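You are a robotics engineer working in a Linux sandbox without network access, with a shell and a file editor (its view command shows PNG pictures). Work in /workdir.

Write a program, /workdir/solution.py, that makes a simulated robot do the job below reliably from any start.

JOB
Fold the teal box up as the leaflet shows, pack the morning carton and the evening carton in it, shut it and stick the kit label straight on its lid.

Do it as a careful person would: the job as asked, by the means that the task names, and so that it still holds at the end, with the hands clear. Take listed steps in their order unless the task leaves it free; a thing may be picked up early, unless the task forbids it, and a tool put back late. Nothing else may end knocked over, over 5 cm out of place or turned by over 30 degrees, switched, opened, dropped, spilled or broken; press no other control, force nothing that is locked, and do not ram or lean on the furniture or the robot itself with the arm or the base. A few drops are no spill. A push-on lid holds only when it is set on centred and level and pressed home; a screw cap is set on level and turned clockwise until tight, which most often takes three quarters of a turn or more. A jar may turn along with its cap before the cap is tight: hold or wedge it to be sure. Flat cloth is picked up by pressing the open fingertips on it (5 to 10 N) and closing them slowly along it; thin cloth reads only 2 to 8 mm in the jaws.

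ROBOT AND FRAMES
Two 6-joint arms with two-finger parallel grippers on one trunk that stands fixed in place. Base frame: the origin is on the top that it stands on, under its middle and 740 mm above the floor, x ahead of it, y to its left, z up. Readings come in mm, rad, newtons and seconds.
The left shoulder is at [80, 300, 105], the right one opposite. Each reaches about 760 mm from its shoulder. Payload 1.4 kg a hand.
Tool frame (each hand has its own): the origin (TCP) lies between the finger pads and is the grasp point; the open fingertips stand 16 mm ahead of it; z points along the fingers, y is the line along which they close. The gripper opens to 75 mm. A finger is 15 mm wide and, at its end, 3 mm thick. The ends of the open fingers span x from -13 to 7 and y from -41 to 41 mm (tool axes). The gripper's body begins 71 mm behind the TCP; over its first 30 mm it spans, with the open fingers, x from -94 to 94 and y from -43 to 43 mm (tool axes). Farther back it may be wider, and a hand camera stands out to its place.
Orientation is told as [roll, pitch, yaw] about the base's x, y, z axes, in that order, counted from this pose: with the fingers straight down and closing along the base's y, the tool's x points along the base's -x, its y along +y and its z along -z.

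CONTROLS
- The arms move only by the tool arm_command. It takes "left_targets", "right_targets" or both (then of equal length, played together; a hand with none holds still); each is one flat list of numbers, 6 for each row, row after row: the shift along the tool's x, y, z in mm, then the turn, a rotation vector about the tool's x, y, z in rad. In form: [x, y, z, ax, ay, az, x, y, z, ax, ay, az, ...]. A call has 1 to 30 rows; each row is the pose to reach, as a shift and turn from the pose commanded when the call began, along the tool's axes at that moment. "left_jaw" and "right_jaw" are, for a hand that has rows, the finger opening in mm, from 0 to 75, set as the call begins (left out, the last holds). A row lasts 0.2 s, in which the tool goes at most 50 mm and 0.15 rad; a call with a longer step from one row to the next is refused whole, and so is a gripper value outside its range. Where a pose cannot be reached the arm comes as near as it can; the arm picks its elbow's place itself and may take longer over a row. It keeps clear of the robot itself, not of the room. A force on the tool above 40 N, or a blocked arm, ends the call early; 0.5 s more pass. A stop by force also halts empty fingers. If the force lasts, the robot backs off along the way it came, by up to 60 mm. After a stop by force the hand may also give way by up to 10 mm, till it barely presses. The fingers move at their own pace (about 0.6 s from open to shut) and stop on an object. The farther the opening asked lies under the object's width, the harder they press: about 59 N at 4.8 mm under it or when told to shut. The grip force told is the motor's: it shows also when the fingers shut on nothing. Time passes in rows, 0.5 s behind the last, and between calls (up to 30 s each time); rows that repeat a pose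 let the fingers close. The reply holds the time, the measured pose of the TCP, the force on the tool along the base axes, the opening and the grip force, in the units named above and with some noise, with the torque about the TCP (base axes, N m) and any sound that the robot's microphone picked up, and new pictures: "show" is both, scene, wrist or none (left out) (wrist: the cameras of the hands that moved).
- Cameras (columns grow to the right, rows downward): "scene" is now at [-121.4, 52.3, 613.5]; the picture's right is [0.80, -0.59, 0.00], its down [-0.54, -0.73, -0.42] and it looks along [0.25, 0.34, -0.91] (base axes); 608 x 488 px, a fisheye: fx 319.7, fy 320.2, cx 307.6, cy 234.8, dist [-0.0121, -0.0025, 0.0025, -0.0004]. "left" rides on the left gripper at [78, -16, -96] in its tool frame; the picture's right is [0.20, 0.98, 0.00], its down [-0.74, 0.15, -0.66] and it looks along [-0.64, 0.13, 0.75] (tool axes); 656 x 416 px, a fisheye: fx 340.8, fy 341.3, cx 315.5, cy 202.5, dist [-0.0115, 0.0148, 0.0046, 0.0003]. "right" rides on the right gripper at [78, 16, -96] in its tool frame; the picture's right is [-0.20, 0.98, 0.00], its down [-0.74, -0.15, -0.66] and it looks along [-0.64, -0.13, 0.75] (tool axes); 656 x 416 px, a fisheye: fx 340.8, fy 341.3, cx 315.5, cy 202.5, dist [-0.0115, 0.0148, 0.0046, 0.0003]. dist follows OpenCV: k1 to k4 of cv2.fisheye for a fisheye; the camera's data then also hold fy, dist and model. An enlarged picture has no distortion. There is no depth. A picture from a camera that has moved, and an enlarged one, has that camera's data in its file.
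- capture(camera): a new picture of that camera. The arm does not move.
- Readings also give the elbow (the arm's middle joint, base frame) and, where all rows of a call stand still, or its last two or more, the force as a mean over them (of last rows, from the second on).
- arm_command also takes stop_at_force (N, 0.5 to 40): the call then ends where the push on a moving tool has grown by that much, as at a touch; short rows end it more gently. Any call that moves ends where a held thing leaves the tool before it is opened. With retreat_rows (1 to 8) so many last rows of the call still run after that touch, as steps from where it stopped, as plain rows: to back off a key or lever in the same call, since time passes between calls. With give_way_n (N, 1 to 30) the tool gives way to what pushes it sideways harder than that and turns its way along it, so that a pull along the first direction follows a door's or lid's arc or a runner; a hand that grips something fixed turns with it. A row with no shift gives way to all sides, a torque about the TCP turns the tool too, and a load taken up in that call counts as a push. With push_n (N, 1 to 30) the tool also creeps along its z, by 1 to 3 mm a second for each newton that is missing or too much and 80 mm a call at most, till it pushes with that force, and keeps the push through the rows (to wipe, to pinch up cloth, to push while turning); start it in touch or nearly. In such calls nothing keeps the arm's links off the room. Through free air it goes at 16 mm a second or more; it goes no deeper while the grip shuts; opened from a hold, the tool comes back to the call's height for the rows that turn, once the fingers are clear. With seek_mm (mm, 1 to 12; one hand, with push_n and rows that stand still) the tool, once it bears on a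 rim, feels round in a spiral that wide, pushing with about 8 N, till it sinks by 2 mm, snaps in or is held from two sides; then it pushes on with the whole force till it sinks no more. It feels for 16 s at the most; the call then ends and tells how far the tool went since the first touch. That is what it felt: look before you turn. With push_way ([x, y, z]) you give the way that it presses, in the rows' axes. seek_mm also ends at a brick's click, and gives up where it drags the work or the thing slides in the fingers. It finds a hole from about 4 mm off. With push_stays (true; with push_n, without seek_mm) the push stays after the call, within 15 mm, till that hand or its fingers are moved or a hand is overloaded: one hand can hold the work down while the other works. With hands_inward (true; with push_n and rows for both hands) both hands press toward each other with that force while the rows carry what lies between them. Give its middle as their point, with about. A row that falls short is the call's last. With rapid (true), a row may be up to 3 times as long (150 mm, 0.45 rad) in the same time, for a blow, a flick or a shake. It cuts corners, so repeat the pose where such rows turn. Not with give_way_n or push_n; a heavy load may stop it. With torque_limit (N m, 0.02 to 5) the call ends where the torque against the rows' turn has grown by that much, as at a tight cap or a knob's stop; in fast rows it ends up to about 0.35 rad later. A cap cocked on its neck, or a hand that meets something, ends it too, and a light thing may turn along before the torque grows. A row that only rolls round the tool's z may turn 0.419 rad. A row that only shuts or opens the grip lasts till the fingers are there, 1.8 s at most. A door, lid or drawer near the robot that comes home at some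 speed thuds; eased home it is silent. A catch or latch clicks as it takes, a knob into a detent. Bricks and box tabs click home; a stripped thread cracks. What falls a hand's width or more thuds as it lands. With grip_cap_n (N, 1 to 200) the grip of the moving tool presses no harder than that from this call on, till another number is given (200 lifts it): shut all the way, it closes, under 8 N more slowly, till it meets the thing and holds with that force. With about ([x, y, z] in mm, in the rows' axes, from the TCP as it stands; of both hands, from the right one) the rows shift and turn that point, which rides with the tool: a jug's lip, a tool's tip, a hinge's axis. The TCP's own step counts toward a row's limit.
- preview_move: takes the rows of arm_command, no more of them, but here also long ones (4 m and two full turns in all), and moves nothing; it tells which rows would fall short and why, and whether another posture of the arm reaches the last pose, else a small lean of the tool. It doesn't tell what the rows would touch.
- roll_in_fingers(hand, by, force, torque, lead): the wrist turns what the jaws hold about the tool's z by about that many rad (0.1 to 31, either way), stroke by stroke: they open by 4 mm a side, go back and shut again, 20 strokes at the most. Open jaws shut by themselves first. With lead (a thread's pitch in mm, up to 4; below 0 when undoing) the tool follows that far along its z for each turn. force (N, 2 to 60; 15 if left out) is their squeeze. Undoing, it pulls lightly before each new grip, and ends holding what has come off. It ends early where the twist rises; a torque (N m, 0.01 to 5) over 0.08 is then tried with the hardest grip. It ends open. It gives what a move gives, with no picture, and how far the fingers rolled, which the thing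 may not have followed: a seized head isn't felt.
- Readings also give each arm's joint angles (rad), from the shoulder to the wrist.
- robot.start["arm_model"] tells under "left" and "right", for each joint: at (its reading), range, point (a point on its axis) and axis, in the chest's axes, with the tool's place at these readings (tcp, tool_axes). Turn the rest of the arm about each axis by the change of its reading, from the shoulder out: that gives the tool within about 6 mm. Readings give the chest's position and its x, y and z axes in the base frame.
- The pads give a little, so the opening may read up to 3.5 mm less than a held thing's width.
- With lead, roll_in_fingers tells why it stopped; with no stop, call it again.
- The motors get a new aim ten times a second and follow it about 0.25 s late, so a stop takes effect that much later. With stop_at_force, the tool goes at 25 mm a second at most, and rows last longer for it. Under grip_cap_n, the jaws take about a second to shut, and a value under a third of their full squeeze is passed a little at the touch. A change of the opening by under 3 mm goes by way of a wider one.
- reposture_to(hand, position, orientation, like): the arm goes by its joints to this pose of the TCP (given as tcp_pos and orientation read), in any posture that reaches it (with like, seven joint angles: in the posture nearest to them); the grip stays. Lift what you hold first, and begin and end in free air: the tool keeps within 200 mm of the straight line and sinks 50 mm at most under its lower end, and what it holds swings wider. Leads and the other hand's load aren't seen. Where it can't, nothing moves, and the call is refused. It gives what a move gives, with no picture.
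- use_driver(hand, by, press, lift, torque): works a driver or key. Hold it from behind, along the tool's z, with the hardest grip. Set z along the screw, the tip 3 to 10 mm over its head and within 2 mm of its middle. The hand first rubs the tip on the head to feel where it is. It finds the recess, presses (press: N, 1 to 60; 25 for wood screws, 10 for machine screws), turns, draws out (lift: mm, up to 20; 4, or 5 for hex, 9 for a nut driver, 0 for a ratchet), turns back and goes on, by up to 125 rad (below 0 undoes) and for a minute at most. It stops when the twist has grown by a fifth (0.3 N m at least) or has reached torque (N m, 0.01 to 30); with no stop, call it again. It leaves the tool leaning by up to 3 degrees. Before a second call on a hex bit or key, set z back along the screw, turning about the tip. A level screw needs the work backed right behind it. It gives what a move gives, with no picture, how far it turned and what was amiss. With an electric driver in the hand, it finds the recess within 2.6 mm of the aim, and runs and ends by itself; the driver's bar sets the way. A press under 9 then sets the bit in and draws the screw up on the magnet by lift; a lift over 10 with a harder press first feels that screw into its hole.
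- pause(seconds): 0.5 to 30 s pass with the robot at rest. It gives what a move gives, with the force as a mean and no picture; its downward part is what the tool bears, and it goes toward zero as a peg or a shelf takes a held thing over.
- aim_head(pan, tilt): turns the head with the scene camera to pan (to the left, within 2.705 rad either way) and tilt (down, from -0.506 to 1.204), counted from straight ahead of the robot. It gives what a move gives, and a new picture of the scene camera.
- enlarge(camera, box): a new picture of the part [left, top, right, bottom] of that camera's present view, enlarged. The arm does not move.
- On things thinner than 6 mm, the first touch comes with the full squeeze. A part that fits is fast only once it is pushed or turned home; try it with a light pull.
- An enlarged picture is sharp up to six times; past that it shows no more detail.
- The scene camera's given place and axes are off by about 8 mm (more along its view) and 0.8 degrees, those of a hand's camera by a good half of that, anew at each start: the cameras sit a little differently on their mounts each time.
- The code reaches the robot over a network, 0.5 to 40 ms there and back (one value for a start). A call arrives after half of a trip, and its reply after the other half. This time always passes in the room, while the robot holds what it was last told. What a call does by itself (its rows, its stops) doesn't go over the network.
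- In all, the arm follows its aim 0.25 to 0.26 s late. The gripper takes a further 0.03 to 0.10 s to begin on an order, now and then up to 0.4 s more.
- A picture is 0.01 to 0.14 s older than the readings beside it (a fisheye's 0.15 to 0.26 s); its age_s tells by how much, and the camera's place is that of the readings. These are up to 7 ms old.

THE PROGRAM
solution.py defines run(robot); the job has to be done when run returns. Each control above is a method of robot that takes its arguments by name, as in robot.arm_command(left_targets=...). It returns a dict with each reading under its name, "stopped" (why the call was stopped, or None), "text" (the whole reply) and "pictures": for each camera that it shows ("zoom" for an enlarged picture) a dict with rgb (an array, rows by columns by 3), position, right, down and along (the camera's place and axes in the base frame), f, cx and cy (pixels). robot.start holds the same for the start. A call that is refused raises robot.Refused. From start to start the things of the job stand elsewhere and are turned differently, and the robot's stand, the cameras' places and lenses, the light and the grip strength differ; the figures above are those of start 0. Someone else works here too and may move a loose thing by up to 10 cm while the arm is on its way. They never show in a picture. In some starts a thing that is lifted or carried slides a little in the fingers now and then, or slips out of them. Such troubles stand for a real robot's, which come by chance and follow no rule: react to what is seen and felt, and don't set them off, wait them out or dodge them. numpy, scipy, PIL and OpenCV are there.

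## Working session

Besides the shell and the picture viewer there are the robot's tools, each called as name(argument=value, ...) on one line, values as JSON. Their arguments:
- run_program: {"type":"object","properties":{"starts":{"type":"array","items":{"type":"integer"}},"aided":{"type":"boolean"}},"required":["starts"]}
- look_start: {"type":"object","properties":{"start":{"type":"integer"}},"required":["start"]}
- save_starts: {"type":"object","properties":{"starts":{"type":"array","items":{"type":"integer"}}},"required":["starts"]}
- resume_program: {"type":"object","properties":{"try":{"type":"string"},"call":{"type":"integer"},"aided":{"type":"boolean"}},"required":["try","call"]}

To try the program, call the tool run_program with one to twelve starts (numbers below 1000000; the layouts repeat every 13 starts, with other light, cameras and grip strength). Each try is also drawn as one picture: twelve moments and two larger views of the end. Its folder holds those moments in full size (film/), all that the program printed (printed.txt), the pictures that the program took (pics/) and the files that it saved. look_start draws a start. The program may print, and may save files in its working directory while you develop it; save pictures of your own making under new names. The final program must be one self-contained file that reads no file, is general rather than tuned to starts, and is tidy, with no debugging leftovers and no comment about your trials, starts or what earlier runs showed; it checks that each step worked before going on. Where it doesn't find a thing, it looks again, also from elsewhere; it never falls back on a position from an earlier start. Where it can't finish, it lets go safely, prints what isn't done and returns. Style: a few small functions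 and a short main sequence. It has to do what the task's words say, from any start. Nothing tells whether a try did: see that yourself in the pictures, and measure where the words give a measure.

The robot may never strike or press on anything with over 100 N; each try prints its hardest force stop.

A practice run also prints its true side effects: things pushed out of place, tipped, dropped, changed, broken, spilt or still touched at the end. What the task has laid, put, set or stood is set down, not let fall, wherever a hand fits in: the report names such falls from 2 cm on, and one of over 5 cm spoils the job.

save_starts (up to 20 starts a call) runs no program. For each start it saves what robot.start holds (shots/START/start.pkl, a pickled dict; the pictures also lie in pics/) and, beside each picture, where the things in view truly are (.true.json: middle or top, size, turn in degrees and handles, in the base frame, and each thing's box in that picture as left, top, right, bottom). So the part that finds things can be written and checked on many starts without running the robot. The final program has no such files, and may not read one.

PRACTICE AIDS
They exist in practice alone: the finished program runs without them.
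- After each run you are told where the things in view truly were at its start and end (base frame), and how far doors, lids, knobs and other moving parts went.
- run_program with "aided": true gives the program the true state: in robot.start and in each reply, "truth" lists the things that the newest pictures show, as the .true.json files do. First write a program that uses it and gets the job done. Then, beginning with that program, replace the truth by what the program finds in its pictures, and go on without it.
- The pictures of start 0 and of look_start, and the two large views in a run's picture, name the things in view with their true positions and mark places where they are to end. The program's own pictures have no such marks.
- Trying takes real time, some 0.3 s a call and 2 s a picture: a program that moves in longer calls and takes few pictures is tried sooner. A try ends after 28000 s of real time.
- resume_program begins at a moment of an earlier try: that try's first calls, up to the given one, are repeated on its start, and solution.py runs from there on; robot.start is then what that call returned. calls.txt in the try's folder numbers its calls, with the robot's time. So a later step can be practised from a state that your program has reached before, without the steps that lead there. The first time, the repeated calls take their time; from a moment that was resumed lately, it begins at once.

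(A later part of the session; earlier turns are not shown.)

```bash
cd /workdir/dev; cat rig.py
```

```text
from cal import *
import re  # top
from scipy.sparse.csgraph import dijkstra  # top

# ---- Moving the arms ----

OPEN = 75.0
PARKED = np.array([-0.3, -0.3, 1.75, 1.1, 1.57, 0.0])
UPRIGHT = aim([0, 0, 0], -Z, -Y)
# Upright cylinders round the things, in their own frames: x, y and radius. The label stands for its feeder.
BULKS = {"label": [(0, -10, 42)] + [(x, y, 42) for x in (-28, 28) for y in (12, 68)],
         **dict.fromkeys(("morning", "evening"), [(-23, 0, 30), (23, 0, 30)])}


class Trouble(Exception):
    pass


def cheapest_way(postures, lack):
    """The best way from the first posture to the second by way of others, and the room that it lacks at its worst."""
    costs, lacks = length((postures[:, None] - postures) * [1, 1, 1, 0.6, 0.5, 0.4]) + 0.1, {}
    while True:
        way, onward = [0], dijkstra(costs, indices=1, return_predecessors=True)[1]
        while way[-1] != 1:
            way.append(onward[way[-1]])
        legs = list(zip(way, way[1:]))
        if all(leg in lacks for leg in legs):
            return postures[way], max(lacks[leg] for leg in legs)
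        a, b = min((leg for leg in legs if leg not in lacks), key=min)
        passed = np.linspace(postures[a], postures[b], 4 + int(14 * costs[a, b]))
        lacks[a, b] = lacks[b, a] = lack(passed[1:-1]).max()
        costs[a, b] = costs[b, a] = costs[a, b] + (lacks[a, b] / 6) ** 2


class Arm:
    """One arm, led through stations: true poses, each with the force that the fingertips are to exert there."""

    def __init__(self, rig, hand):
        self.rig, self.hand, self.errors = rig, hand, ERROR_MEAN
        self.side, self.mirror = -SIDE[hand], np.array([-SIDE[hand], 1, 1])
        self.jaw, self.grip, self.load, self.trail, self.springs, self.clicked, self.bias = OPEN, None, [], [], None, False, 0
        self.refused = np.full((1, 6), 9.0)
        self.hear(rig.state)
        self.restart(self.read, lost=1)

    def restart(self, sent, lost):
        self.sent, self.wanted, self.drag, self.lost = sent, joints(self.hand, sent), np.zeros(6), lost
        self.goal, self.push = true_pose(self.hand, self.errors, self.wanted), np.zeros(3)

    def hear(self, state):
        self.read = rpy_pose(state[self.hand + "_tcp_pos"], state[self.hand + "_orientation"])
        self.q = joints(self.hand, self.read)
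        self.width, self.squeeze = state[self.hand + "_gripper_width"], state[self.hand + "_gripper_force"]
        self.clicked |= "heard: click" in state.get("text", "")

    @property
    def other(self):
        return self.rig.arms["left" if self.hand == "right" else "right"]

    @property
    def strain(self):
        return joints(self.hand, self.sent) - FRICTION * self.drag - self.q

    @property
    def pose(self):
        return true_pose(self.hand, self.errors, self.q, STIFFNESS * self.strain)

    @property
    def felt(self):
        """The force that the fingertips exert, told by how far the soft joints give way."""
        return np.linalg.lstsq(levers(self.hand, self.q) / (STIFFNESS * FRICTION)[:, None], self.strain / FRICTION, rcond=None)[0]

    def at(self, where, stance, point=TIP, push=(0, 0, 0), box=None):
        """A station for a point of the hand, in the box's frame, mirrored so that x points to this hand's own side.

        The stance gives in degrees the hand's lean outward, its lean to the front and its spin from the front outward.
        """
        (out, front, spin), box = np.radians(stance), self.rig.box if box is None else box
        T = shift(*self.mirror * where) @ turn("y", self.side * out) @ turn("x", front) @ turn("z", self.side * spin)
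        return box @ T @ UPRIGHT @ shift(*-self.mirror[[1, 0, 2]] * point), box[:3, :3] @ (self.mirror * push)

    def where(self, point=TIP, pose=None):
        T = inverse(self.rig.box) @ (self.pose if pose is None else pose)
        return self.mirror * carry(T, self.mirror[[1, 0, 2]] * point)

    def lag(self, station):
        """How far the fingers have given way sideways from a station, in the axes that stations are given in."""
        behind = (inverse(self.pose) @ station[0])[:2, 3]
        return self.mirror * (self.rig.box[:3, :3].T @ self.pose[:3, :2] @ behind)

    def joints(self, T):
        return true_joints(self.hand, self.errors, T)

    def balls(self, q):
        """The balls that cover this arm with its fingertips and its load."""
        tips = [(4, -3, s * max(self.jaw, self.width) / 2, 3, 14) for s in (1, -1)]
        return balls(self.hand, q, tips + self.load)

    def room(self, T, jaw=0):
        """Millimetres by which poses keep clear of the joints' limits, the robot itself, the table and the things about."""
        q, own = self.joints(T), balls(self.hand, joints(self.hand, T))[HAND_BALLS]
        height, parked = (own[..., 1:, 2] - own[..., 1:, 3]).min(-1), gap(own, balls(self.other.hand, PARKED)[UPPER_BALLS])
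        own = np.concatenate([own, as_balls(carry(T[..., None, :, :], [(0, s * jaw / 2, 16) for s in (1, -1)]))], -2)
        # Postures near one that the robot has refused as too close to itself are taken to lack room.
        trust = 80 * length(q[..., None, :] - self.refused).min(-1) - 20
        told = balls(self.hand, q, [(4, 0, s * jaw / 2, 14, 8) for s in (1, -1)])
        itself = np.min([body_gap(told), plate_gap(told[..., -2:, :]), trust, parked], 0)
        return np.min([leeway(q), itself, post_gap(own, self.rig.obstacles()), height + 8], 0)

    def commands(self, path):
        """Joint commands that lead by as much as the joints' friction and the force will hold the arm back."""
        poses, pushes = (np.array(column) for column in zip(*path))
        wanted = within_ranges(self.hand, self.joints(poses))
        led = wanted + give(self.hand, wanted, pushes)
        for i, q in enumerate(wanted):
            self.drag, self.wanted = np.clip(self.drag + 3 * (q - self.wanted) / FRICTION, -1, 1), q
            led[i] += FRICTION * self.drag
        self.goal, self.push = path[-1]
        return np.vstack([joints(self.hand, self.sent), np.clip(led, LOW + 0.015, HIGH - 0.015)])

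    def strides(self, way):
        """The steps between joint angles, each as a share of the longest that a row may be."""
        poses = forward(self.hand, way)
        return (length(to_row(inverse(poses[:-1]) @ poses[1:]).reshape(-1, 2, 3)) / [48, 0.143]).max(1)

    def way(self, stations, step=25.0):
        path = [(self.goal, self.push)]
        for station in stations:
            (T, push), (last, pushed) = station if isinstance(station, tuple) else (station, np.zeros(3)), path[-1]
            poses = between(last, T, step, least=length(push - pushed) / 2.5)
            path += [(P, pushed + (push - pushed) * (i + 1) / len(poses)) for i, P in enumerate(poses)]
        return path[1:]

    def move(self, *stations, jaw=None, cap=200, step=25.0, rest=0):
        path = self.way(stations, step)
        if self.springs is None:
            self.trail += [(inverse(self.rig.box) @ T, self.jaw) for T, _ in [(self.goal, 0)] + path[1:-1:2]]
        self.rig.play({self: path + path[-1:] * rest}, jaw, cap)
        astray = length(carry(self.pose, TIP) - carry(self.goal, TIP)) > 9
        self.rig.check(length(self.felt) < length(self.push) + (11 if astray else 24), f"the {self.hand} hand is blocked")

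    def pinch(self, cap, thinnest, thickest):
        self.move(self.goal, jaw=0, cap=cap, rest=6)
        self.rig.check(thinnest <= self.width <= thickest, f"the {self.hand} hand's grasp missed")

    def land(self, *stations):
        """Comes down on something with a light push, and makes sure that it is there."""
        self.move(*stations, step=5, rest=1)
        self.rig.check(self.pose[2, 3] > self.goal[2, 3] - 7, f"the {self.hand} hand finds nothing to bear on")

    def leave(self, *stations, **options):
        """Moves on to a place in free air, from which there is no need to go back."""
        self.move(*stations, **options)
        self.trail, self.springs = [], None

    def rise(self, height, **options):
        self.leave(self.goal, shift(z=height) @ self.goal, **options)

    def will_leave(self, *steps, springs=()):
        """Lays down the stations and jaw openings by which the hand is to let go, and how folds will then spring back."""
        self.trail, self.springs = [(inverse(self.rig.box) @ station[0], jaw) for station, jaw in steps[::-1]], springs

    def release(self):
        """Gets clear of the box by the way that was laid down, or else by the way that the hand came."""
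        if self.grip and self.push.any():
            self.move(self.goal)
        self.rig.folds.update(self.springs or {})
        self.grip, self.springs = None, None
        for jaw, steps in itertools.groupby(self.trail[::-1], key=lambda step: step[1]):
            poses = [self.rig.box @ T for T, _ in steps]
            self.rig.play({self: self.way([self.goal] * (1 if jaw == self.jaw else 4) + poses, 18)}, None if jaw == self.jaw else jaw)
            del self.trail[-len(poses):]

    def cut_trail(self):
        """Forgets the part of the way back that lies beyond where the hand has stopped."""
        offs = [length(to_row(inverse(self.goal) @ self.rig.box @ T) * np.repeat([1, 60], 3)) for T, _ in self.trail]
        if self.springs is None and min(offs, default=99) < 35:
            del self.trail[max(np.argmin(offs), 1):]

    def clearance(self, q, about):
        """Millimetres by which postures keep clear of some balls, the things about, the table and the robot itself."""
        own, posts = self.balls(q), np.vstack([self.rig.obstacles(), (0, 0, 2000, 0, 0)])
        reach = carry(turn("z", SIDE[self.hand] * q[:, 0]), own[:, 1, :3] - [60, 300 * SIDE[self.hand], 0])[:, 0]
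        return np.min([gap(own, about), post_gap(own, posts), body_gap(own) + 8, reach - 25], 0)

    def stopovers(self, ends):
        """Postures drawn back from both ends of a way, and more at random about it and toward the parked one."""
        T, draw = forward(self.hand, ends), self.rig.chance.uniform
        drawn = [joints(self.hand, shift(z=up) @ T @ shift(z=-back)) for up, back in ((50, 0), (0, 50), (50, 50), (0, 110))]
        along = ends[0] + draw(-0.3, 1.3, (300, 1)).clip(0, 1) * (ends[1] - ends[0])
        along[:, 1:] += draw(-1, 1, (300, 1)).clip(0) * (PARKED - along)[:, 1:]
        spare = np.array([0.1, 0.1, 0.1, 0.08, 0.45, 0.1])
        return np.vstack([*drawn, along + draw(0.1, 1, (300, 1)) * draw(-0.8, 0.8, (300, 6))]).clip(LOW + spare, HIGH - spare)

    def route(self, end):
        """The postures by which the arm gets to the end on a short way with room to spare."""
        about = np.vstack([self.other.balls(self.other.q), as_balls(self.rig.card())])
        ends = np.array([self.wanted, end])
        least = self.clearance(ends, about) - 3

        def lack(q):
            needed = np.minimum((np.abs(q[:, None] - ends).max(2) * 40 + least).min(1), 25)
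            return np.maximum(needed - self.clearance(q, about), 0)

        others = self.stopovers(ends)
        stops, short = cheapest_way(np.vstack([ends, others[lack(others) < 1][:70]]), lack)
        if short > 8: self.rig.note(f"tight route {short:.0f} {least}", self)  # dev
        self.rig.check(short < 22, f"the {self.hand} arm finds no free way")
        return stops

    def regain(self):
        """After a stop it is unsure what the arm was last told. A short move settles that; if it is refused, the next is longer."""
        q = joints(self.hand, shift(12 * (self.lost - 1), 0, 5 * self.lost) @ self.read)
        T, self.lost = forward(self.hand, np.clip(q, LOW + 0.04, HIGH - 0.04)), min(self.lost + 1, 5)
        self.rig.call("reposture_to", hand=self.hand, position=T[:3, 3].tolist(), orientation=pose_rpy(T).tolist())
        self.restart(T, lost=0)

    def travel(self, station, jaw=None):
        """Lets go of the box and goes through free air to a station, joint by joint."""
        self.release()
        if self.lost:
            self.regain()
        self.jaw, end = self.jaw if jaw is None else jaw, self.joints(station[0] if isinstance(station, tuple) else station)
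        self.rig.check(leeway(end) > -60, f"the {self.hand} hand cannot reach there")
        stops = self.route(within_ranges(self.hand, end))
        way = [np.linspace(a, b, int(15 * self.strides(np.linspace(a, b, 13)).max()) + 2)[1:] for a, b in zip(stops, stops[1:])]
        self.rig.play({self: [(T, np.zeros(3)) for T in true_pose(self.hand, self.errors, np.vstack(way))]}, jaw)

    def park(self, posture=PARKED):
        if np.abs(self.wanted - posture).max() > 0.15:
            self.travel(forward(self.hand, posture))

    def look(self):
        self.rig.call("pause", seconds=0.5)
        view = View(self.rig.robot.capture(camera=self.hand)["pictures"][self.hand])
        view.pose = self.pose @ mount(self.hand) @ from_row(self.errors[16:])
        return view


class Rig:
    """The robot, and what is known of the box and of the things about it."""

    def __init__(self, robot):
        self.robot, self.state, self.chance = robot, robot.start, np.random.default_rng(0)
        self.arms = {hand: Arm(self, hand) for hand in SIDE}
        self.box, self.folds, self.things, self.mishaps, self.mover = SAME, {}, {}, [], None
        self.scene, self.scene_error, self.borders, self.walls = None, SAME, None, []

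    def note(self, *args, **kwargs): pass  # dev

    def check(self, good, complaint):
        if not good:
            raise Trouble(complaint)

    def will_sweep(self, **folds):
        """Tells a rehearsal of angles that panels are about to pass."""

    def call(self, control, **arguments):
        try:
            self.state = getattr(self.robot, control)(**arguments)
        except self.robot.Refused as refusal:
            raise Trouble(str(refusal)) from refusal
        for arm in self.arms.values():
            arm.hear(self.state)
        return self.state

    def obstacles(self):
        things = [(*carry(T, (x, y, 0))[:2], radius, T[2, 3], 0) for name, T in self.things.items() for x, y, radius in BULKS[name]]
        return np.array(things + self.walls, float).reshape(-1, 5)

    def card(self):
        return carry(self.box, folded(self.folds, *list_spots()))

    def in_turn(self):
        """The arms in the order in which they let go: one that holds the box after one that works on it."""
        return sorted(self.arms.values(), key=lambda arm: (arm.grip is not None, arm.hand != self.mover))

    def park(self):
        for arm in self.in_turn():
            arm.park()

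    def play(self, paths, jaw=None, cap=200):
        """Plays the arms' paths together; the jaw and the cap on its force are those of the first arm."""
        n, first = max(len(path) for path in paths.values()), next(iter(paths))
        ways = {arm: arm.commands((path + path[-1:] * n)[:n]) for arm, path in paths.items()}
        parts = np.floor(np.max([arm.strides(way) for arm, way in ways.items()], 0)).astype(int) + 1
        marks = np.cumsum(np.repeat(1 / parts, parts))
        order = {} if jaw is None else {first.hand + "_jaw": float(jaw), "grip_cap_n": cap}
        first.jaw, self.mover = first.jaw if jaw is None else jaw, first.hand
        for chunk in np.split(marks, range(30, len(marks), 30)):
            for arm, way in ways.items():
                poses = forward(arm.hand, np.transpose([np.interp(chunk, range(n + 1), column) for column in way.T]))
                order[arm.hand + "_targets"], arm.sent = to_row(inverse(arm.sent) @ poses).ravel().tolist(), poses[-1]
            reply, order = self.call("arm_command", **order), {}
            if reply["stopped"] or re.search(rf"would meet|out of reach.*: row (\d+, )*{len(chunk)} \(", reply["text"]):
                return self.take_up(paths, chunk, reply["stopped"] or "a pose was out of reach")

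    def take_up(self, paths, chunk, why):
        """A stop resets both arms' commands. They go on if all it means is that card has left fingers that carry nothing."""
        before = {arm: (arm.goal, arm.push) for arm in self.arms.values()}
        for arm in before:
            arm.restart(arm.read, lost=1)
        stop = re.search(r"row (\d+) \((\w+) hand\).*left the tool", why)
        if not stop or self.arms[stop[2]].load or self.arms[stop[2]].grip:
            for arm in paths:
                arm.cut_trail()
                if re.search(arm.hand + " hand out of reach.*would meet", self.state["text"]):
                    arm.refused = np.vstack([arm.refused, arm.q])
            raise Trouble(why)
        done = int(chunk[min(int(stop[1]), len(chunk)) - 1])
        self.play({arm: arm.way(paths.get(arm, [])[done:] or [station]) for arm, station in before.items()})
```

```bash
cd /workdir/dev; cat pack.py; cat label.py
```

```text
from side import *

# ---- The cartons ----


def approach(rig, name, plan):
    """Brings a hand before a thing as planned, and follows the thing until the hand's camera finds it where it should be."""
    for _ in range(5):
        thing = rig.things.pop(name) if name in rig.things else search(rig, [name])[name]
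        arm, jaw, before, *details = plan(thing)
        rig.things[name] = thing
        arm.other.park()
        arm.travel(thing @ before, jaw=jaw)
        seen = recognise(view := arm.look(), name, rig.things.pop(name), 130)
        rig.note(f"hand sees {name} {view.score:.2f} {None if seen is None else place_of(inverse(thing) @ seen) * [1, 1, 57.3]}")  # dev
        if seen is not None:
            rig.things[name] = seen
            if length(place_of(inverse(thing) @ seen) * [1, 1, 60]) < 14:
                return arm, *details
    raise Trouble(f"the hand's camera does not find the {name}")


def carton_room(arm, poses, places):
    """The room of an open hand at poses and on its way down to them, with the open box at the places."""
    rooms = []
    for T in (poses, shift(z=90 - poses[..., 2, 3]) @ poses):
        own = seen_from(places, balls(arm.hand, joints(arm.hand, T))[..., [1, 2, 3, 4, 10, 11, 12], :])
        lid = seen_from(panel_frames(arm.rig.folds)["lid"], own)
        gaps = block_gap(own, (0, 0, 30), (88, 53, 30)), block_gap(lid, (0, 158, 0), (128, 52, 3)), block_gap(lid, (0, 236, 0), (74, 27, 3))
        rooms.append(np.minimum(arm.room(T, OPEN), np.min(gaps, 0) + 14))
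    return np.min(rooms, 0).clip(max=25)


def list_grasps(arm, carton, height):
    """An arm's ways to take a carton: merit, drawback, the pose in the carton's frame and two in the box's frame to put it in."""
    flip, skew, tilt, aside = grid((0, np.pi), (-0.25, 0, 0.25), (-0.12, 0, 0.12), (-8, 0, 8))
    across = max(-SIDE[arm.hand] * carton[1, 3], 0) * max(130 - carton[0, 3], 0) / 400
    # The closing fingers set a carton straight that they meet a little askew.
    askew = 25 * (abs(skew) + abs(tilt)) + 0.4 * abs(aside)
    for lean, along in itertools.product(np.arange(-0.3, 0.65, 0.15), (-28, -14, 0, 14, 28)):
        grasp = turn("y", lean) @ aim([0, 0, 16], -Z, X)
        takes = turn("z", flip) @ shift(along, aside, -12) @ turn("z", skew) @ turn("x", tilt) @ grasp
        merit, take = best(zip(carton_room(arm, carton @ takes, arm.rig.box) - askew, takes))
        puts = shift(0, 5, height + 5) @ turn("z", np.array([0, np.pi])) @ shift(along / 2) @ grasp
        yield merit - across, 5 * abs(lean - 0.2) + 20 * max(-lean, 0) + 0.2 * abs(along), take, puts


def suits_carton(arm, carton, height):
    """A function that tells how good places of the box are for packing a carton."""
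    grasps = sorted(list_grasps(arm, carton, height), key=lambda grasp: grasp[1] - grasp[0])[:7]
    return lambda places: np.max([np.minimum(carton_room(arm, carton @ take, places), carton_room(arm, places @ put, places)).clip(max=merit) - drawback
                                  for merit, drawback, take, puts in grasps for put in puts], 0)


def carton_grasp(rig, carton, height):
    merit, arm, take, put = best((min(merit, carton_room(arm, rig.box @ put, rig.box)) - drawback, arm, take, put) for arm in rig.arms.values()
                                 for merit, drawback, take, puts in list_grasps(arm, carton, height) for put in puts)
    rig.note(f"grasp {merit:.0f} {arm.hand}")  # dev
    rig.check(merit > -40, "the carton lies out of reach")
    return arm, OPEN, shift(z=50) @ take, take, put


def bring_to_box(arm, station):
    """Brings a hand to a station in the box's frame, and follows the box if it is then found elsewhere."""
    for _ in range(3):
        arm.travel(arm.rig.box @ station)
        locate(arm.rig, least=0.4)
        if length(place_of(inverse(arm.rig.box) @ arm.goal @ inverse(station))) < 12:
            return
    raise Trouble("the box does not stay in its place")


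def set_down(arm, T):
    arm.move(shift(z=10) @ T, T, (T, -2 * Z), step=10)
    arm.rig.note("put", arm)  # dev
    arm.load = []
    arm.move(arm.goal, jaw=54, rest=3)


def pack(rig, name, height):
    """Takes a carton and puts it in the box, or back where it lay if something gets in the way."""
    arm, take, put = approach(rig, name, lambda carton: carton_grasp(rig, carton, height))
    load = [(4, *carry(inverse(take), (x, 0, -8)) * [1, 0, 1], 30) for x in (-25, 25)]
    take, above = rig.things.pop(name) @ take, shift(z=100 - put[2, 3]) @ put
    before = shift(y=-45) @ above
    arm.move(shift(z=45) @ take, shift(z=15) @ take, take, step=10)
    arm.pinch(40, 39, 51)
    arm.load = load
    try:
        arm.rise(55)
        bring_to_box(arm, before)
        rig.check(39 < arm.width < 49, f"the {name} carton has slipped out")
        arm.move(rig.box @ above, step=10)
        set_down(arm, rig.box @ put)
    except Trouble:
        if arm.load and 39 < arm.width < 49:
            arm.travel(shift(z=55) @ take)
            set_down(arm, take)
            arm.rise(55)
        raise
    arm.leave(*rig.box @ [above, before])


def is_packed(rig, name, height):
    seen = recognise(look_at(rig, rig.card()), name, rig.box @ shift(0, 5, height + TOPS[name]), 45)
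    return seen is not None and (np.abs(carry(inverse(rig.box) @ seen, outline(name))[:, :2]) < [82, 55]).all()
from lid import *

# ---- The label ----

FINGER_EDGE = np.array([(6, 2, 16), (-5, 2, 16), (-17, 4, 3), (-30, 7, -11), (-50, 15, -32), (6, 7, -11), (6, 15, -32)])
LABEL_PLACE = shift(20, 0, LID_TOP)
# The label is too stiff to be pinched across its slope: it is raised by shares of the fingers' slope as their opening shrinks.
CLOSING = [(0.2, 40), (0.4, 30), (0.6, 21), (0.8, 13), (0.8, 6), (0.8, 0)]
# The ways to lay the label: its turn on the lid and the hand's tilt.
FLIPS, TILTS = grid((0, np.pi), np.radians((35, 43, 51, 60)))


def label_spot(azimuth):
    """Where the fingertips pinch the label, with y along the fingers."""
    return shift(np.clip(20 * azimuth, -15, 15), -28 - 5 * abs(np.sin(azimuth))) @ turn("z", azimuth)


def pinching(tilt, camera, jaw=0):
    """The hand's pose about its lower fingertip, with its camera to the right (1) or to the left (-1)."""
    return turn("x", tilt) @ aim([0, 0, 16], -Z, camera * X) @ shift(y=-camera * jaw / 2)


def scoop(azimuth, tilt, camera):
    """Poses by which the lower finger gets under the label's overhang, and those by which it lifts the label as the fingers close."""
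    low, spot = -2 - 15 / np.tan(tilt), label_spot(azimuth)
    under = [spot @ shift(0, y, z) @ pinching(tilt, camera, 50) for y, z in ((-28, 30), (-28, low), (0, low), (0, 1))]
    return np.array(under + [laying(SAME, spot, tilt, camera, *step) for step in CLOSING])


def laying(target, spot, tilt, camera, share=0, jaw=0):
    """The hand's pose with the label's far edge at its place; at share 1 the label is straight, at 0 it lies flat."""
    reach, slope = carry(inverse(spot), outline("label"))[:, 1].max(), share * (np.pi / 2 - tilt)
    return target @ spot @ shift(0, reach * (1 - np.cos(slope)), reach * np.sin(slope) + 3.5) @ pinching(tilt, camera, jaw)


def label_presser(arm):
    """A function that gives stations on the label, with the hand turned so that it has most room beside the other one."""
    def at(stance, x, y, above=0, force=0):
        return on_lid(arm, x + arm.side * LABEL_PLACE[0, 3], y, above + 2, force, stance)

    def room(stance):
        poses = np.array([at(stance, *where)[0] for where in ((12, 0), (12, 0, 30), (24, 37), (24, -37))])
        return min(*arm.room(poses), *hands_gap(arm, poses[:2], arm.other.goal), 18) - abs(stance[0] - 30) / 10 - abs(stance[2]) / 50

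    stance = max(itertools.product((15, 30, 45), (-12, 12), (-45, 0, 45, 90, 135)), key=room)
    arm.rig.note(f"presser {room(stance):.0f} {stance}")  # dev
    return partial(at, stance)


def feeder_gap(spheres):
    return block_gap(spheres, (0, 38, -50), (60, 61, 50))


def hands_gap(arm, own, other):
    return gap(*(balls(hand, joints(hand, T))[..., 1:13, :] for hand, T in ((arm.hand, own), (arm.other.hand, other))))


def laying_merits(arm, spot, camera, places):
    """How good each way to lay the label is, with the box at each of the places."""
    targets = places[..., None, :, :] @ LABEL_PLACE @ turn("z", FLIPS)
    low, high = laying(targets, spot, TILTS, camera), shift(z=25) @ laying(targets, spot, TILTS, camera, 1)
    presser = places[..., None, :, :] @ inverse(arm.rig.box) @ on_lid(arm.other, 12 - arm.side * LABEL_PLACE[0, 3], 0)[0]
    room = np.min([arm.room(low), arm.room(high), np.minimum(hands_gap(arm, low, presser), arm.other.room(presser)) + 10], 0)
    return np.minimum(room, 15) + 20 * (TILTS - 1)


def list_scoops(rig, label):
    """The ways to take the label from its feeder, the best first: merit, poses, arm, spot and the camera's side."""
    options, tilts = [], np.radians(np.arange(30, 76, 5))
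    for arm, azimuth, camera in itertools.product(rig.arms.values(), np.radians(np.arange(-90, 91, 10)), (1, -1)):
        poses = scoop(azimuth, tilts, camera)
        own = balls(arm.hand, joints(arm.hand, label @ poses))[..., 1:, :]
        room = np.minimum(arm.room(label @ poses), feeder_gap(seen_from(label, own))).min(0)
        finger = as_balls(carry(poses[2][:, None], (FINGER_EDGE + 25 * Y) * [1, camera, 1]))
        merits = 2 * np.minimum(room, 6) + 4 * np.minimum(feeder_gap(finger), 2) + 20 * tilts
        options.append((*best(zip(merits, poses.swapaxes(0, 1))), arm, label_spot(azimuth), camera))
    return sorted(options, key=lambda option: -option[0])


def suits_label(rig):
    """A function that tells how good places of the box are for sticking the label on."""
    scoops = list_scoops(rig, rig.things["label"])[:6]
    return lambda places: np.max([merit - scoops[0][0] + laying_merits(*held, places).max(-1) for merit, _, *held in scoops], 0)


def label_grasp(rig, label):
    merit, poses, arm, *held = best((merit + laying_merits(*held, rig.box).max(), poses, *held) for merit, poses, *held in list_scoops(rig, label))
    rig.note(f"grasp {merit:.0f} {laying_merits(arm, *held, rig.box).max():.0f} {arm.hand} {place_of(held[0]) * [1, 1, 57.3]} {np.degrees(np.arccos(-poses[0, 2, 2])):.0f}")  # dev
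    return arm, 50, shift(0, 25 * abs(held[0][0, 1]), 12) @ poses[0] @ shift(z=-25), poses, *held


def fmt_label(rig, label):  # dev
    return [(t["centre"], t["yaw"], t.get("tilt")) for t in rig.state.get("truth", []) if t["name"] == "kit label"]  # dev
  # dev
  # dev
def take_label(rig):
    arm, poses, spot, camera = approach(rig, "label", lambda label: label_grasp(rig, label))
    label = rig.things["label"]
    arm.move(*label @ poses[:4], step=6)
    rig.note("scooped", arm)  # dev
    for pose, (_, jaw) in zip(label @ poses[4:], CLOSING):
        arm.move(pose, jaw=jaw, step=4, rest=1)
        rig.note(f"closing {fmt_label(rig, label)}", arm)  # dev
    arm.leave(arm.goal, label @ shift(0, 8, 50) @ poses[-1], step=4)
    rig.note(f"taken {fmt_label(rig, label)}", arm)  # dev
    arm.load = [(4, x, 0, 50, 35) for x in (-20, 20)]
    return arm, spot, camera


def find_label(rig, guess):
    seen = recognise(view := look_at(rig, carry(guess, outline("label")), 25), "label", guess, 25, range(-40, 41, 8))
    rig.note(f"label {view.score:.2f} {None if seen is None else place_of(inverse(guess) @ seen) * [1, 1, 57.3]}")  # dev
    rig.check(seen is not None, "the label is lost")
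    return view, seen


def fit_held_label(fingers, view, rough):
    """The label's pose about the fingertips, by the edges that it shows as it hangs from them in an arc."""
    corners, scale = outline("label")[:4], view.lens["f"] / length((fingers - view.pose)[:3, 3])
    rim = np.linspace(corners, np.roll(corners, 1, 0), 14)[1:-1].reshape(-1, 3)
    outward = np.sign(rim) * np.isclose(np.abs(rim), corners.max(0))
    paper = grey_closing(np.minimum(view.red, view.green), int(4 * scale)) / 255

    def held(v):
        return inverse(fingers) @ rough @ place(*v[:3] * [8, 8, 0.2])

    def hanging(v, points):
        flat, way = carry(held(v), points), unit((turn("z", 0.3 * v[3]) @ held(v))[:3, 3])
        reach = (flat @ way).clip(0)[:, None]
        slope = 0.04 * v[4] + 0.0015 * (1 + v[5]) * reach
        return view.pixels(carry(fingers, flat + reach * ((np.cos(slope) - 1) * way - np.sin(slope) * Z)))

    def misfit(v):
        inside, outside = (sample(soft, hanging(v, rim + side * blur * outward), 0) for side in (-1, 1))
        return 0.03 * v @ v + (outside - inside).sum()

    v = np.zeros(6)
    for blur in (5, 2.5, 1):
        soft = cv2.GaussianBlur(paper, (0, 0), blur * scale)
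        v = minimize(misfit, v, method="Powell", options={"xtol": 1e-2, "ftol": 1e-4}).x
    return held(v)


def lay_label(arm, spot, camera):
    """Lays the label down from its far edge on; the other hand pins it while the fingers draw out."""
    rig, presser = arm.rig, arm.other
    _, target, tilt = best(zip(laying_merits(arm, spot, camera, rig.box), LABEL_PLACE @ turn("z", FLIPS), TILTS))
    bring_to_box(arm, shift(z=25) @ laying(target, spot, tilt, camera, 1))
    target = rig.box @ target
    fingers = arm.pose @ inverse(pinching(np.pi / 2, camera))
    planned = spot  # dev
    spot = inverse(fit_held_label(fingers, *find_label(rig, fingers @ inverse(spot))))
    rig.note(f"held {place_of(planned @ inverse(spot)) * [1, 1, 57.3]} tilt {np.degrees(tilt):.0f}")  # dev
    arm.move(*[shift(z=z) @ laying(target, spot, tilt, camera, 1) for z in (20, 8)], step=6)
    arm.move(*[laying(target, spot, tilt, camera, share) for share in np.linspace(1, 0, 9)], step=4)
    on_label = label_presser(presser)
    presser.travel(on_label(12, 0, 30), jaw=1)
    presser.move(on_label(12, 0, 6), on_label(12, 0), on_label(12, 0, 0, 7), step=6)
    rig.note(f"pinned {fmt_label(rig, 0)}", arm, presser)  # dev
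    out = [target @ spot @ shift(0, y, z) @ pinching(tilt, camera, 12) for y, z in ((0, 4.5), (-35, 5.5), (-45, 32))]
    arm.load = []
    arm.move(out[0], jaw=12, rest=2)
    arm.leave(*out[1:], step=3)


def smooth_label(arm):
    on_label = label_presser(arm)
    arm.travel(on_label(14, 0, 30), jaw=1)
    for x in (12, 24):
        arm.leave(on_label(x, 0, 5), *[on_label(x, y, 0, 4) for y in (0, 37, -37)], on_label(x, -37, 5), step=10)
    arm.rise(30)
```

```bash
cd /workdir/dev; cat find.py; cat plan.py
```

```text
from rig import *

# ---- Finding things ----

LANES = np.arange(-400, 401, 10.0)
TOPS = {"blank": CARD, "morning": 17, "evening": 17, "label": 75}


def screens(rig):
    """Balls round all of the robot that may stand before the head's camera."""
    return np.vstack([arm.balls(joints(arm.hand, arm.pose)) for arm in rig.arms.values()] + [BODY[BODY[:, 2] > 0]]) + [0, 0, 0, 7]


def look_about(rig, pan=0.0):
    rig.scene = View(rig.call("aim_head", pan=pan, tilt=1.1)["pictures"]["scene"], rig.scene_error, screens(rig))
    return rig.scene


def look_at(rig, points, border=15):
    """An enlarged picture of the points from the head's camera."""
    uv, size = rig.scene.pixels(points), np.array(rig.scene.red.shape[::-1])
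    half = min(np.ptp(uv, axis=0).max() / 2 + border, size[1] / 2 - 1)
    middle = np.clip((uv.min(0) + uv.max(0)) / 2, half, size - half - 1)
    part = np.r_[middle - half, middle + half].astype(int).tolist()
    return View(rig.robot.enlarge(camera="scene", box=part)["pictures"]["zoom"], rig.scene_error, screens(rig))


def recognise(view, name, guess, span, turns=range(0, 360, 10)):
    """The pose of a thing's top face in the plane of a guess and within a span of it, or None."""
    cell = 7 if name == "blank" else 3
    score, T = match(view, name, match(view, name, guess, span, turns, cell)[1], 2 * cell, range(-7, 8), cell / 3)
    steps, drawn = np.arange(-270.0, 270), np.full((540, 540), 255, np.uint8)
    for colour, corners in PATTERNS[name]:
        cv2.fillConvexPoly(drawn, np.int32(corners) + 270, colour)
    seen = view.plan(view.colours, T, steps, steps)
    shown = min(seen[drawn == colour, colour].mean() for colour in dict(PATTERNS[name]))
    view.score = score + round(shown, 1) * 100  # dev
    return T if score > 0.22 and shown > 0.45 else None


def search(rig, names):
    """Looks for things with the head, to all sides and with the arms in other postures if need be."""
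    found = {}
    for pan, lean in itertools.product((0.0, -0.8, 0.8), (0, 0.45, -0.35)):
        for arm in rig.arms.values():
            arm.park(PARKED + lean * np.array([1, 1, -1, 0, 0, 0]))
        look_about(rig, pan)
        for name in [name for name in names if name not in found]:
            span, cell, border = (350, 7, 150) if name == "blank" else (700, 4, 55)
            rough = match(rig.scene, name, shift(150, 0, TOPS[name]), span, range(0, 360, 10), cell)[1]
            if (T := recognise(view := look_at(rig, [rough[:3, 3]], border), name, rough, 45)) is not None:
                found[name] = T
            rig.note(f"search {name} {view.score:.2f} {place_of(rough if T is None else T) * [1, 1, 57.3]}")  # dev
        if len(found) == len(names):
            break
    rig.park()
    if pan or lean:
        look_about(rig)
    rig.check(len(found) == len(names), f"not to be seen: {', '.join(set(names) - set(found))}")
    return found


def find_borders(rig):
    """Finds, lane by lane, how far the dark table lies free ahead: up to its edge or to the foot of the standing leaflet."""
    xs, view = np.arange(200, 620, 4.0), rig.scene
    points = np.stack(np.meshgrid(xs, LANES, [0]), -1)[:, :, 0]
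    view.screens = np.vstack([view.screens, [(x, y, height * 0.7, radius + 25) for x, y, radius, height, _ in rig.obstacles()]])
    grey = view.plan(view.green, SAME, xs, LANES)
    hidden = view.screened(points) | (grey == 0) | (panel_at(carry(inverse(rig.box), points)) < 255)
    rise = np.log(grey[:, 4:] + 1) - np.log(grey[:, :-4] + 1)
    steps = median_filter(rise * ~maximum_filter(hidden, (3, 9))[:, 2:-2], (3, 1)) > 0.2
    border = np.where(steps.any(1), steps.argmax(1) + 3, len(xs) - 1)
    seen = (hidden & (xs > 290) & (xs < xs[border, None])).sum(1) < 3
    seen[border.argmin()] |= not seen.any()
    rig.borders = median_filter(np.minimum(xs[border], np.interp(LANES, LANES[seen], median_filter(xs[border[seen]], 7))), 5)
    # Where the table is deep, what cuts the view of it short is something that stands on it.
    if np.percentile(rig.borders, 80) > 450:
        rig.walls = [(x + 135, y, 140, 265, 0.45) for x, y in zip(rig.borders[::4], LANES[::4]) if x < 480]
    rig.note(f"borders {rig.borders[::4].astype(int)} walls {len(rig.walls)}")  # dev


def survey(rig):
    """Finds the flat blank, the cartons, the label and the free part of the table."""
    rig.things, rig.walls = search(rig, TOPS), []
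    rig.box = shift(z=-CARD) @ rig.things.pop("blank")
    find_borders(rig)


def locate(rig, panels=(), least=0.6):
    """Finds the box anew, with the angles of its loose walls and of some more panels; if too little fits, it is sought all about."""
    if rig.scene is None:
        return
    panels = dict.fromkeys([wall for wall, fast in (("back", 180), ("front", 82)) if 0 < rig.folds.get(wall, 0) < fast] + list(panels))
    held = any(rig.folds.get(hand + " inner") == 90 for hand in SIDE)
    ranges = {name: {"base": (-80, 0), "back": (66 * held, 110)}.get(name, (0, 110)) for name in panels}
    box, folds, share = fit_box(look_at(rig, rig.card()), rig.box, rig.folds, ranges)
    if share < least and not any(arm.trail for arm in rig.arms.values()):
        rig.note(f"poor fit {share:.2f}")  # dev
        rig.park()
        agreement, steps = overlap(look_about(rig), rig.box), np.arange(-140, 141, 20)
        places = rig.box @ place(*grid(steps, steps, np.arange(-0.9, 1, 0.15)))
        rig.box = rough_fit(rig.scene, best((agreement(B, rig.folds), B) for B in places)[1], rig.folds, {})[0]
        box, folds, share = fit_box(look_at(rig, rig.card(), 25), rig.box, rig.folds, ranges)
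    rig.fitted = box, folds, share, panels  # dev
    rig.note("located", box=True)  # dev
    rig.check(share > 0.4, "the box does not look as it should")
    rig.box = box
    rig.folds.update({name: folds[name] if abs(folds[name]) > 7 else 0 for name in panels})
from find import *

# ---- Choosing the box's place by rehearsing a step ----

# The mast and the arms' feet as posts; flat card slides under them.
FEET = np.array([(18, 0, 26, 400, 0.25), *((76, s * y, 26, 150, 0) for s in (1, -1) for y in range(220, 381, 32))])


class StandIn(Arm):
    """An arm that only notes the stations that it is sent to."""

    pose = property(lambda self: self.goal)
    felt = property(lambda self: self.push)

    def travel(self, station, jaw=None):
        self.release()
        self.rig.play({self: self.way([station], 999)[-1:]}, jaw)

    def park(self):
        self.release()
        self.rig.busy.pop(self.hand, None)


class Rehearsal(Rig):
    """Goes through a step without the robot, to tell how much room the arms would have with the box at other places."""

    def __init__(self, rig, hand, step):
        super().__init__(rig.robot)
        self.real, self.folds, self.borders, self.walls = rig, dict(rig.folds), 0 * LANES, rig.walls
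        self.arms, self.busy, self.moments = {hand: StandIn(self, hand) for hand in SIDE}, {}, []
        self.shapes = {tuple(self.folds.items())}
        self.swept = {}
        step(self.arms[hand])
        for arm in self.in_turn():
            arm.park()

    def check(self, good, complaint):
        pass

    def call(self, control, **arguments):
        pass

    def will_sweep(self, **folds):
        self.swept = folds

    def play(self, paths, jaw=None, cap=200):
        self.shapes.add(tuple(self.folds.items()))
        rim = np.vstack([folded({**self.folds, **folds})[::6] for folds in [{}] + [self.swept] * bool(self.swept)])
        tall = rim[rim[:, 2] > 100]
        for arm, path in paths.items():
            arm.jaw = arm.jaw if jaw is None else jaw
            for arm.goal, arm.push in path[::-5][::-1]:
                self.busy[arm.hand] = arm.goal, arm.push, arm.jaw
                self.moments.append((dict(self.busy), tall))

    def room(self, places):
        rooms, known = [], {}
        for moment, tall in self.moments:
            for hand, (T, push, jaw) in moment.items():
                if id(T) not in known:
                    arm = self.real.arms[hand]
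                    q = arm.joints(places @ T)
                    # The robot keeps clear of itself by the poses that it is told, which lead by what the joints give.
                    led = q + give(hand, q, places[..., :3, :3] @ push)
                    known[id(T)] = own = balls(hand, np.stack([joints(hand, places @ T), led]))
                    rooms += [arm.room(places @ T, jaw), leeway(led) + 12, body_gap(own).min(0) - 5]
                if len(tall) and (id(T), len(tall)) not in known:
                    known[id(T), len(tall)] = card = as_balls(carry(places[..., None, :, :], tall))
                    rooms.append(gap(known[id(T)][0][FOREARM_BALLS], card) + 5)
            if len(moment) == 2:
                rooms.append(gap(*(known[id(T)][..., :13, :] for T, *_ in moment.values())).min(0))
        self.rooms = rooms  # dev
        return np.min(rooms, 0)


def crowding(places, points, posts, low=22):
    """How badly points of the box would be in the way of posts at each of the places; low posts matter less."""
    spots = as_balls(carry(places[..., None, :, :], points))
    return np.max([((25 - post_gap(spots, post[None])) / 10) ** 3 * min(post[3] / low, 1) for post in posts], 0, initial=0)


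def overhang(rig, places, points):
    """How far points of the box lie beyond the free table."""
    spots = carry(places[..., None, :, :], np.array(points, float))
    return (spots[..., 0] - np.interp(spots[..., 1], LANES, rig.borders)).max(-1)


def ill_luck(rig, attempt, places):
    """How often an attempt has gone wrong with the box at about each of the places."""
    return sum(np.exp(-length(place_of(inverse(B) @ places) / [30, 30, 0.2]) ** 2) for failed, B in rig.mishaps if failed == attempt)


def judge(rig, hand, step, spare=8):
    """A function that tells how good places of the box are for a step: by the room, up to 15, less what speaks against them."""
    rehearsal = Rehearsal(rig, hand, step)
    rims = np.array([folded(dict(folds))[::5] for folds in rehearsal.shapes])
    passed, raised = (np.unique(np.vstack(points), axis=0) for points in (rims, rims[:, rims[..., 2].max(0) > 15]))

    def merit(places):
        over = overhang(rig, places, [(-70, 51.5, 0), (70, 51.5, 0)]) + spare - 13 * (rig.folds.get("back", 0) > 60)
        against = crowding(places, passed, rig.obstacles()) + crowding(places, raised, FEET) + 2 * np.maximum(over, 0)
        remote = np.maximum(np.abs(places[..., :2, 3]) - [335, 190], 0).sum(-1) / 14
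        return np.minimum(rehearsal.room(places), 15) - against - remote - 6 * ill_luck(rig, (step, hand), places)

    return merit


def all_of(*merits):
    return lambda places: np.min([merit(places) for merit in merits], 0)


def any_of(*merits):
    return lambda places: np.max([merit(places) for merit in merits], 0)


def best_place(rig, merit, start):
    """The best merit that a random search finds not needlessly far from a start, and its place."""
    draw, fittest = rig.chance.uniform, start[None]
    others = np.vstack([place_of(start) + draw(-1, 1, (200, 3)) * [70, 150, 0.6], draw([160, -280, -2.4], [340, 280, -0.75], (300, 3))])
    for spread in (0.6, 0.3, 0.12, 0):
        places = np.concatenate([fittest, place(*others.T)])
        scores = merit(places) - length(place_of(inverse(start) @ places) * [0.02, 0.02, 3])
        fittest = places[np.argsort(-scores)[:5]]
        others = place_of(fittest).repeat(50, 0) + spread * draw(-1, 1, (250, 3)) * [70, 150, 0.6]
    return scores.max(), fittest[0]
```

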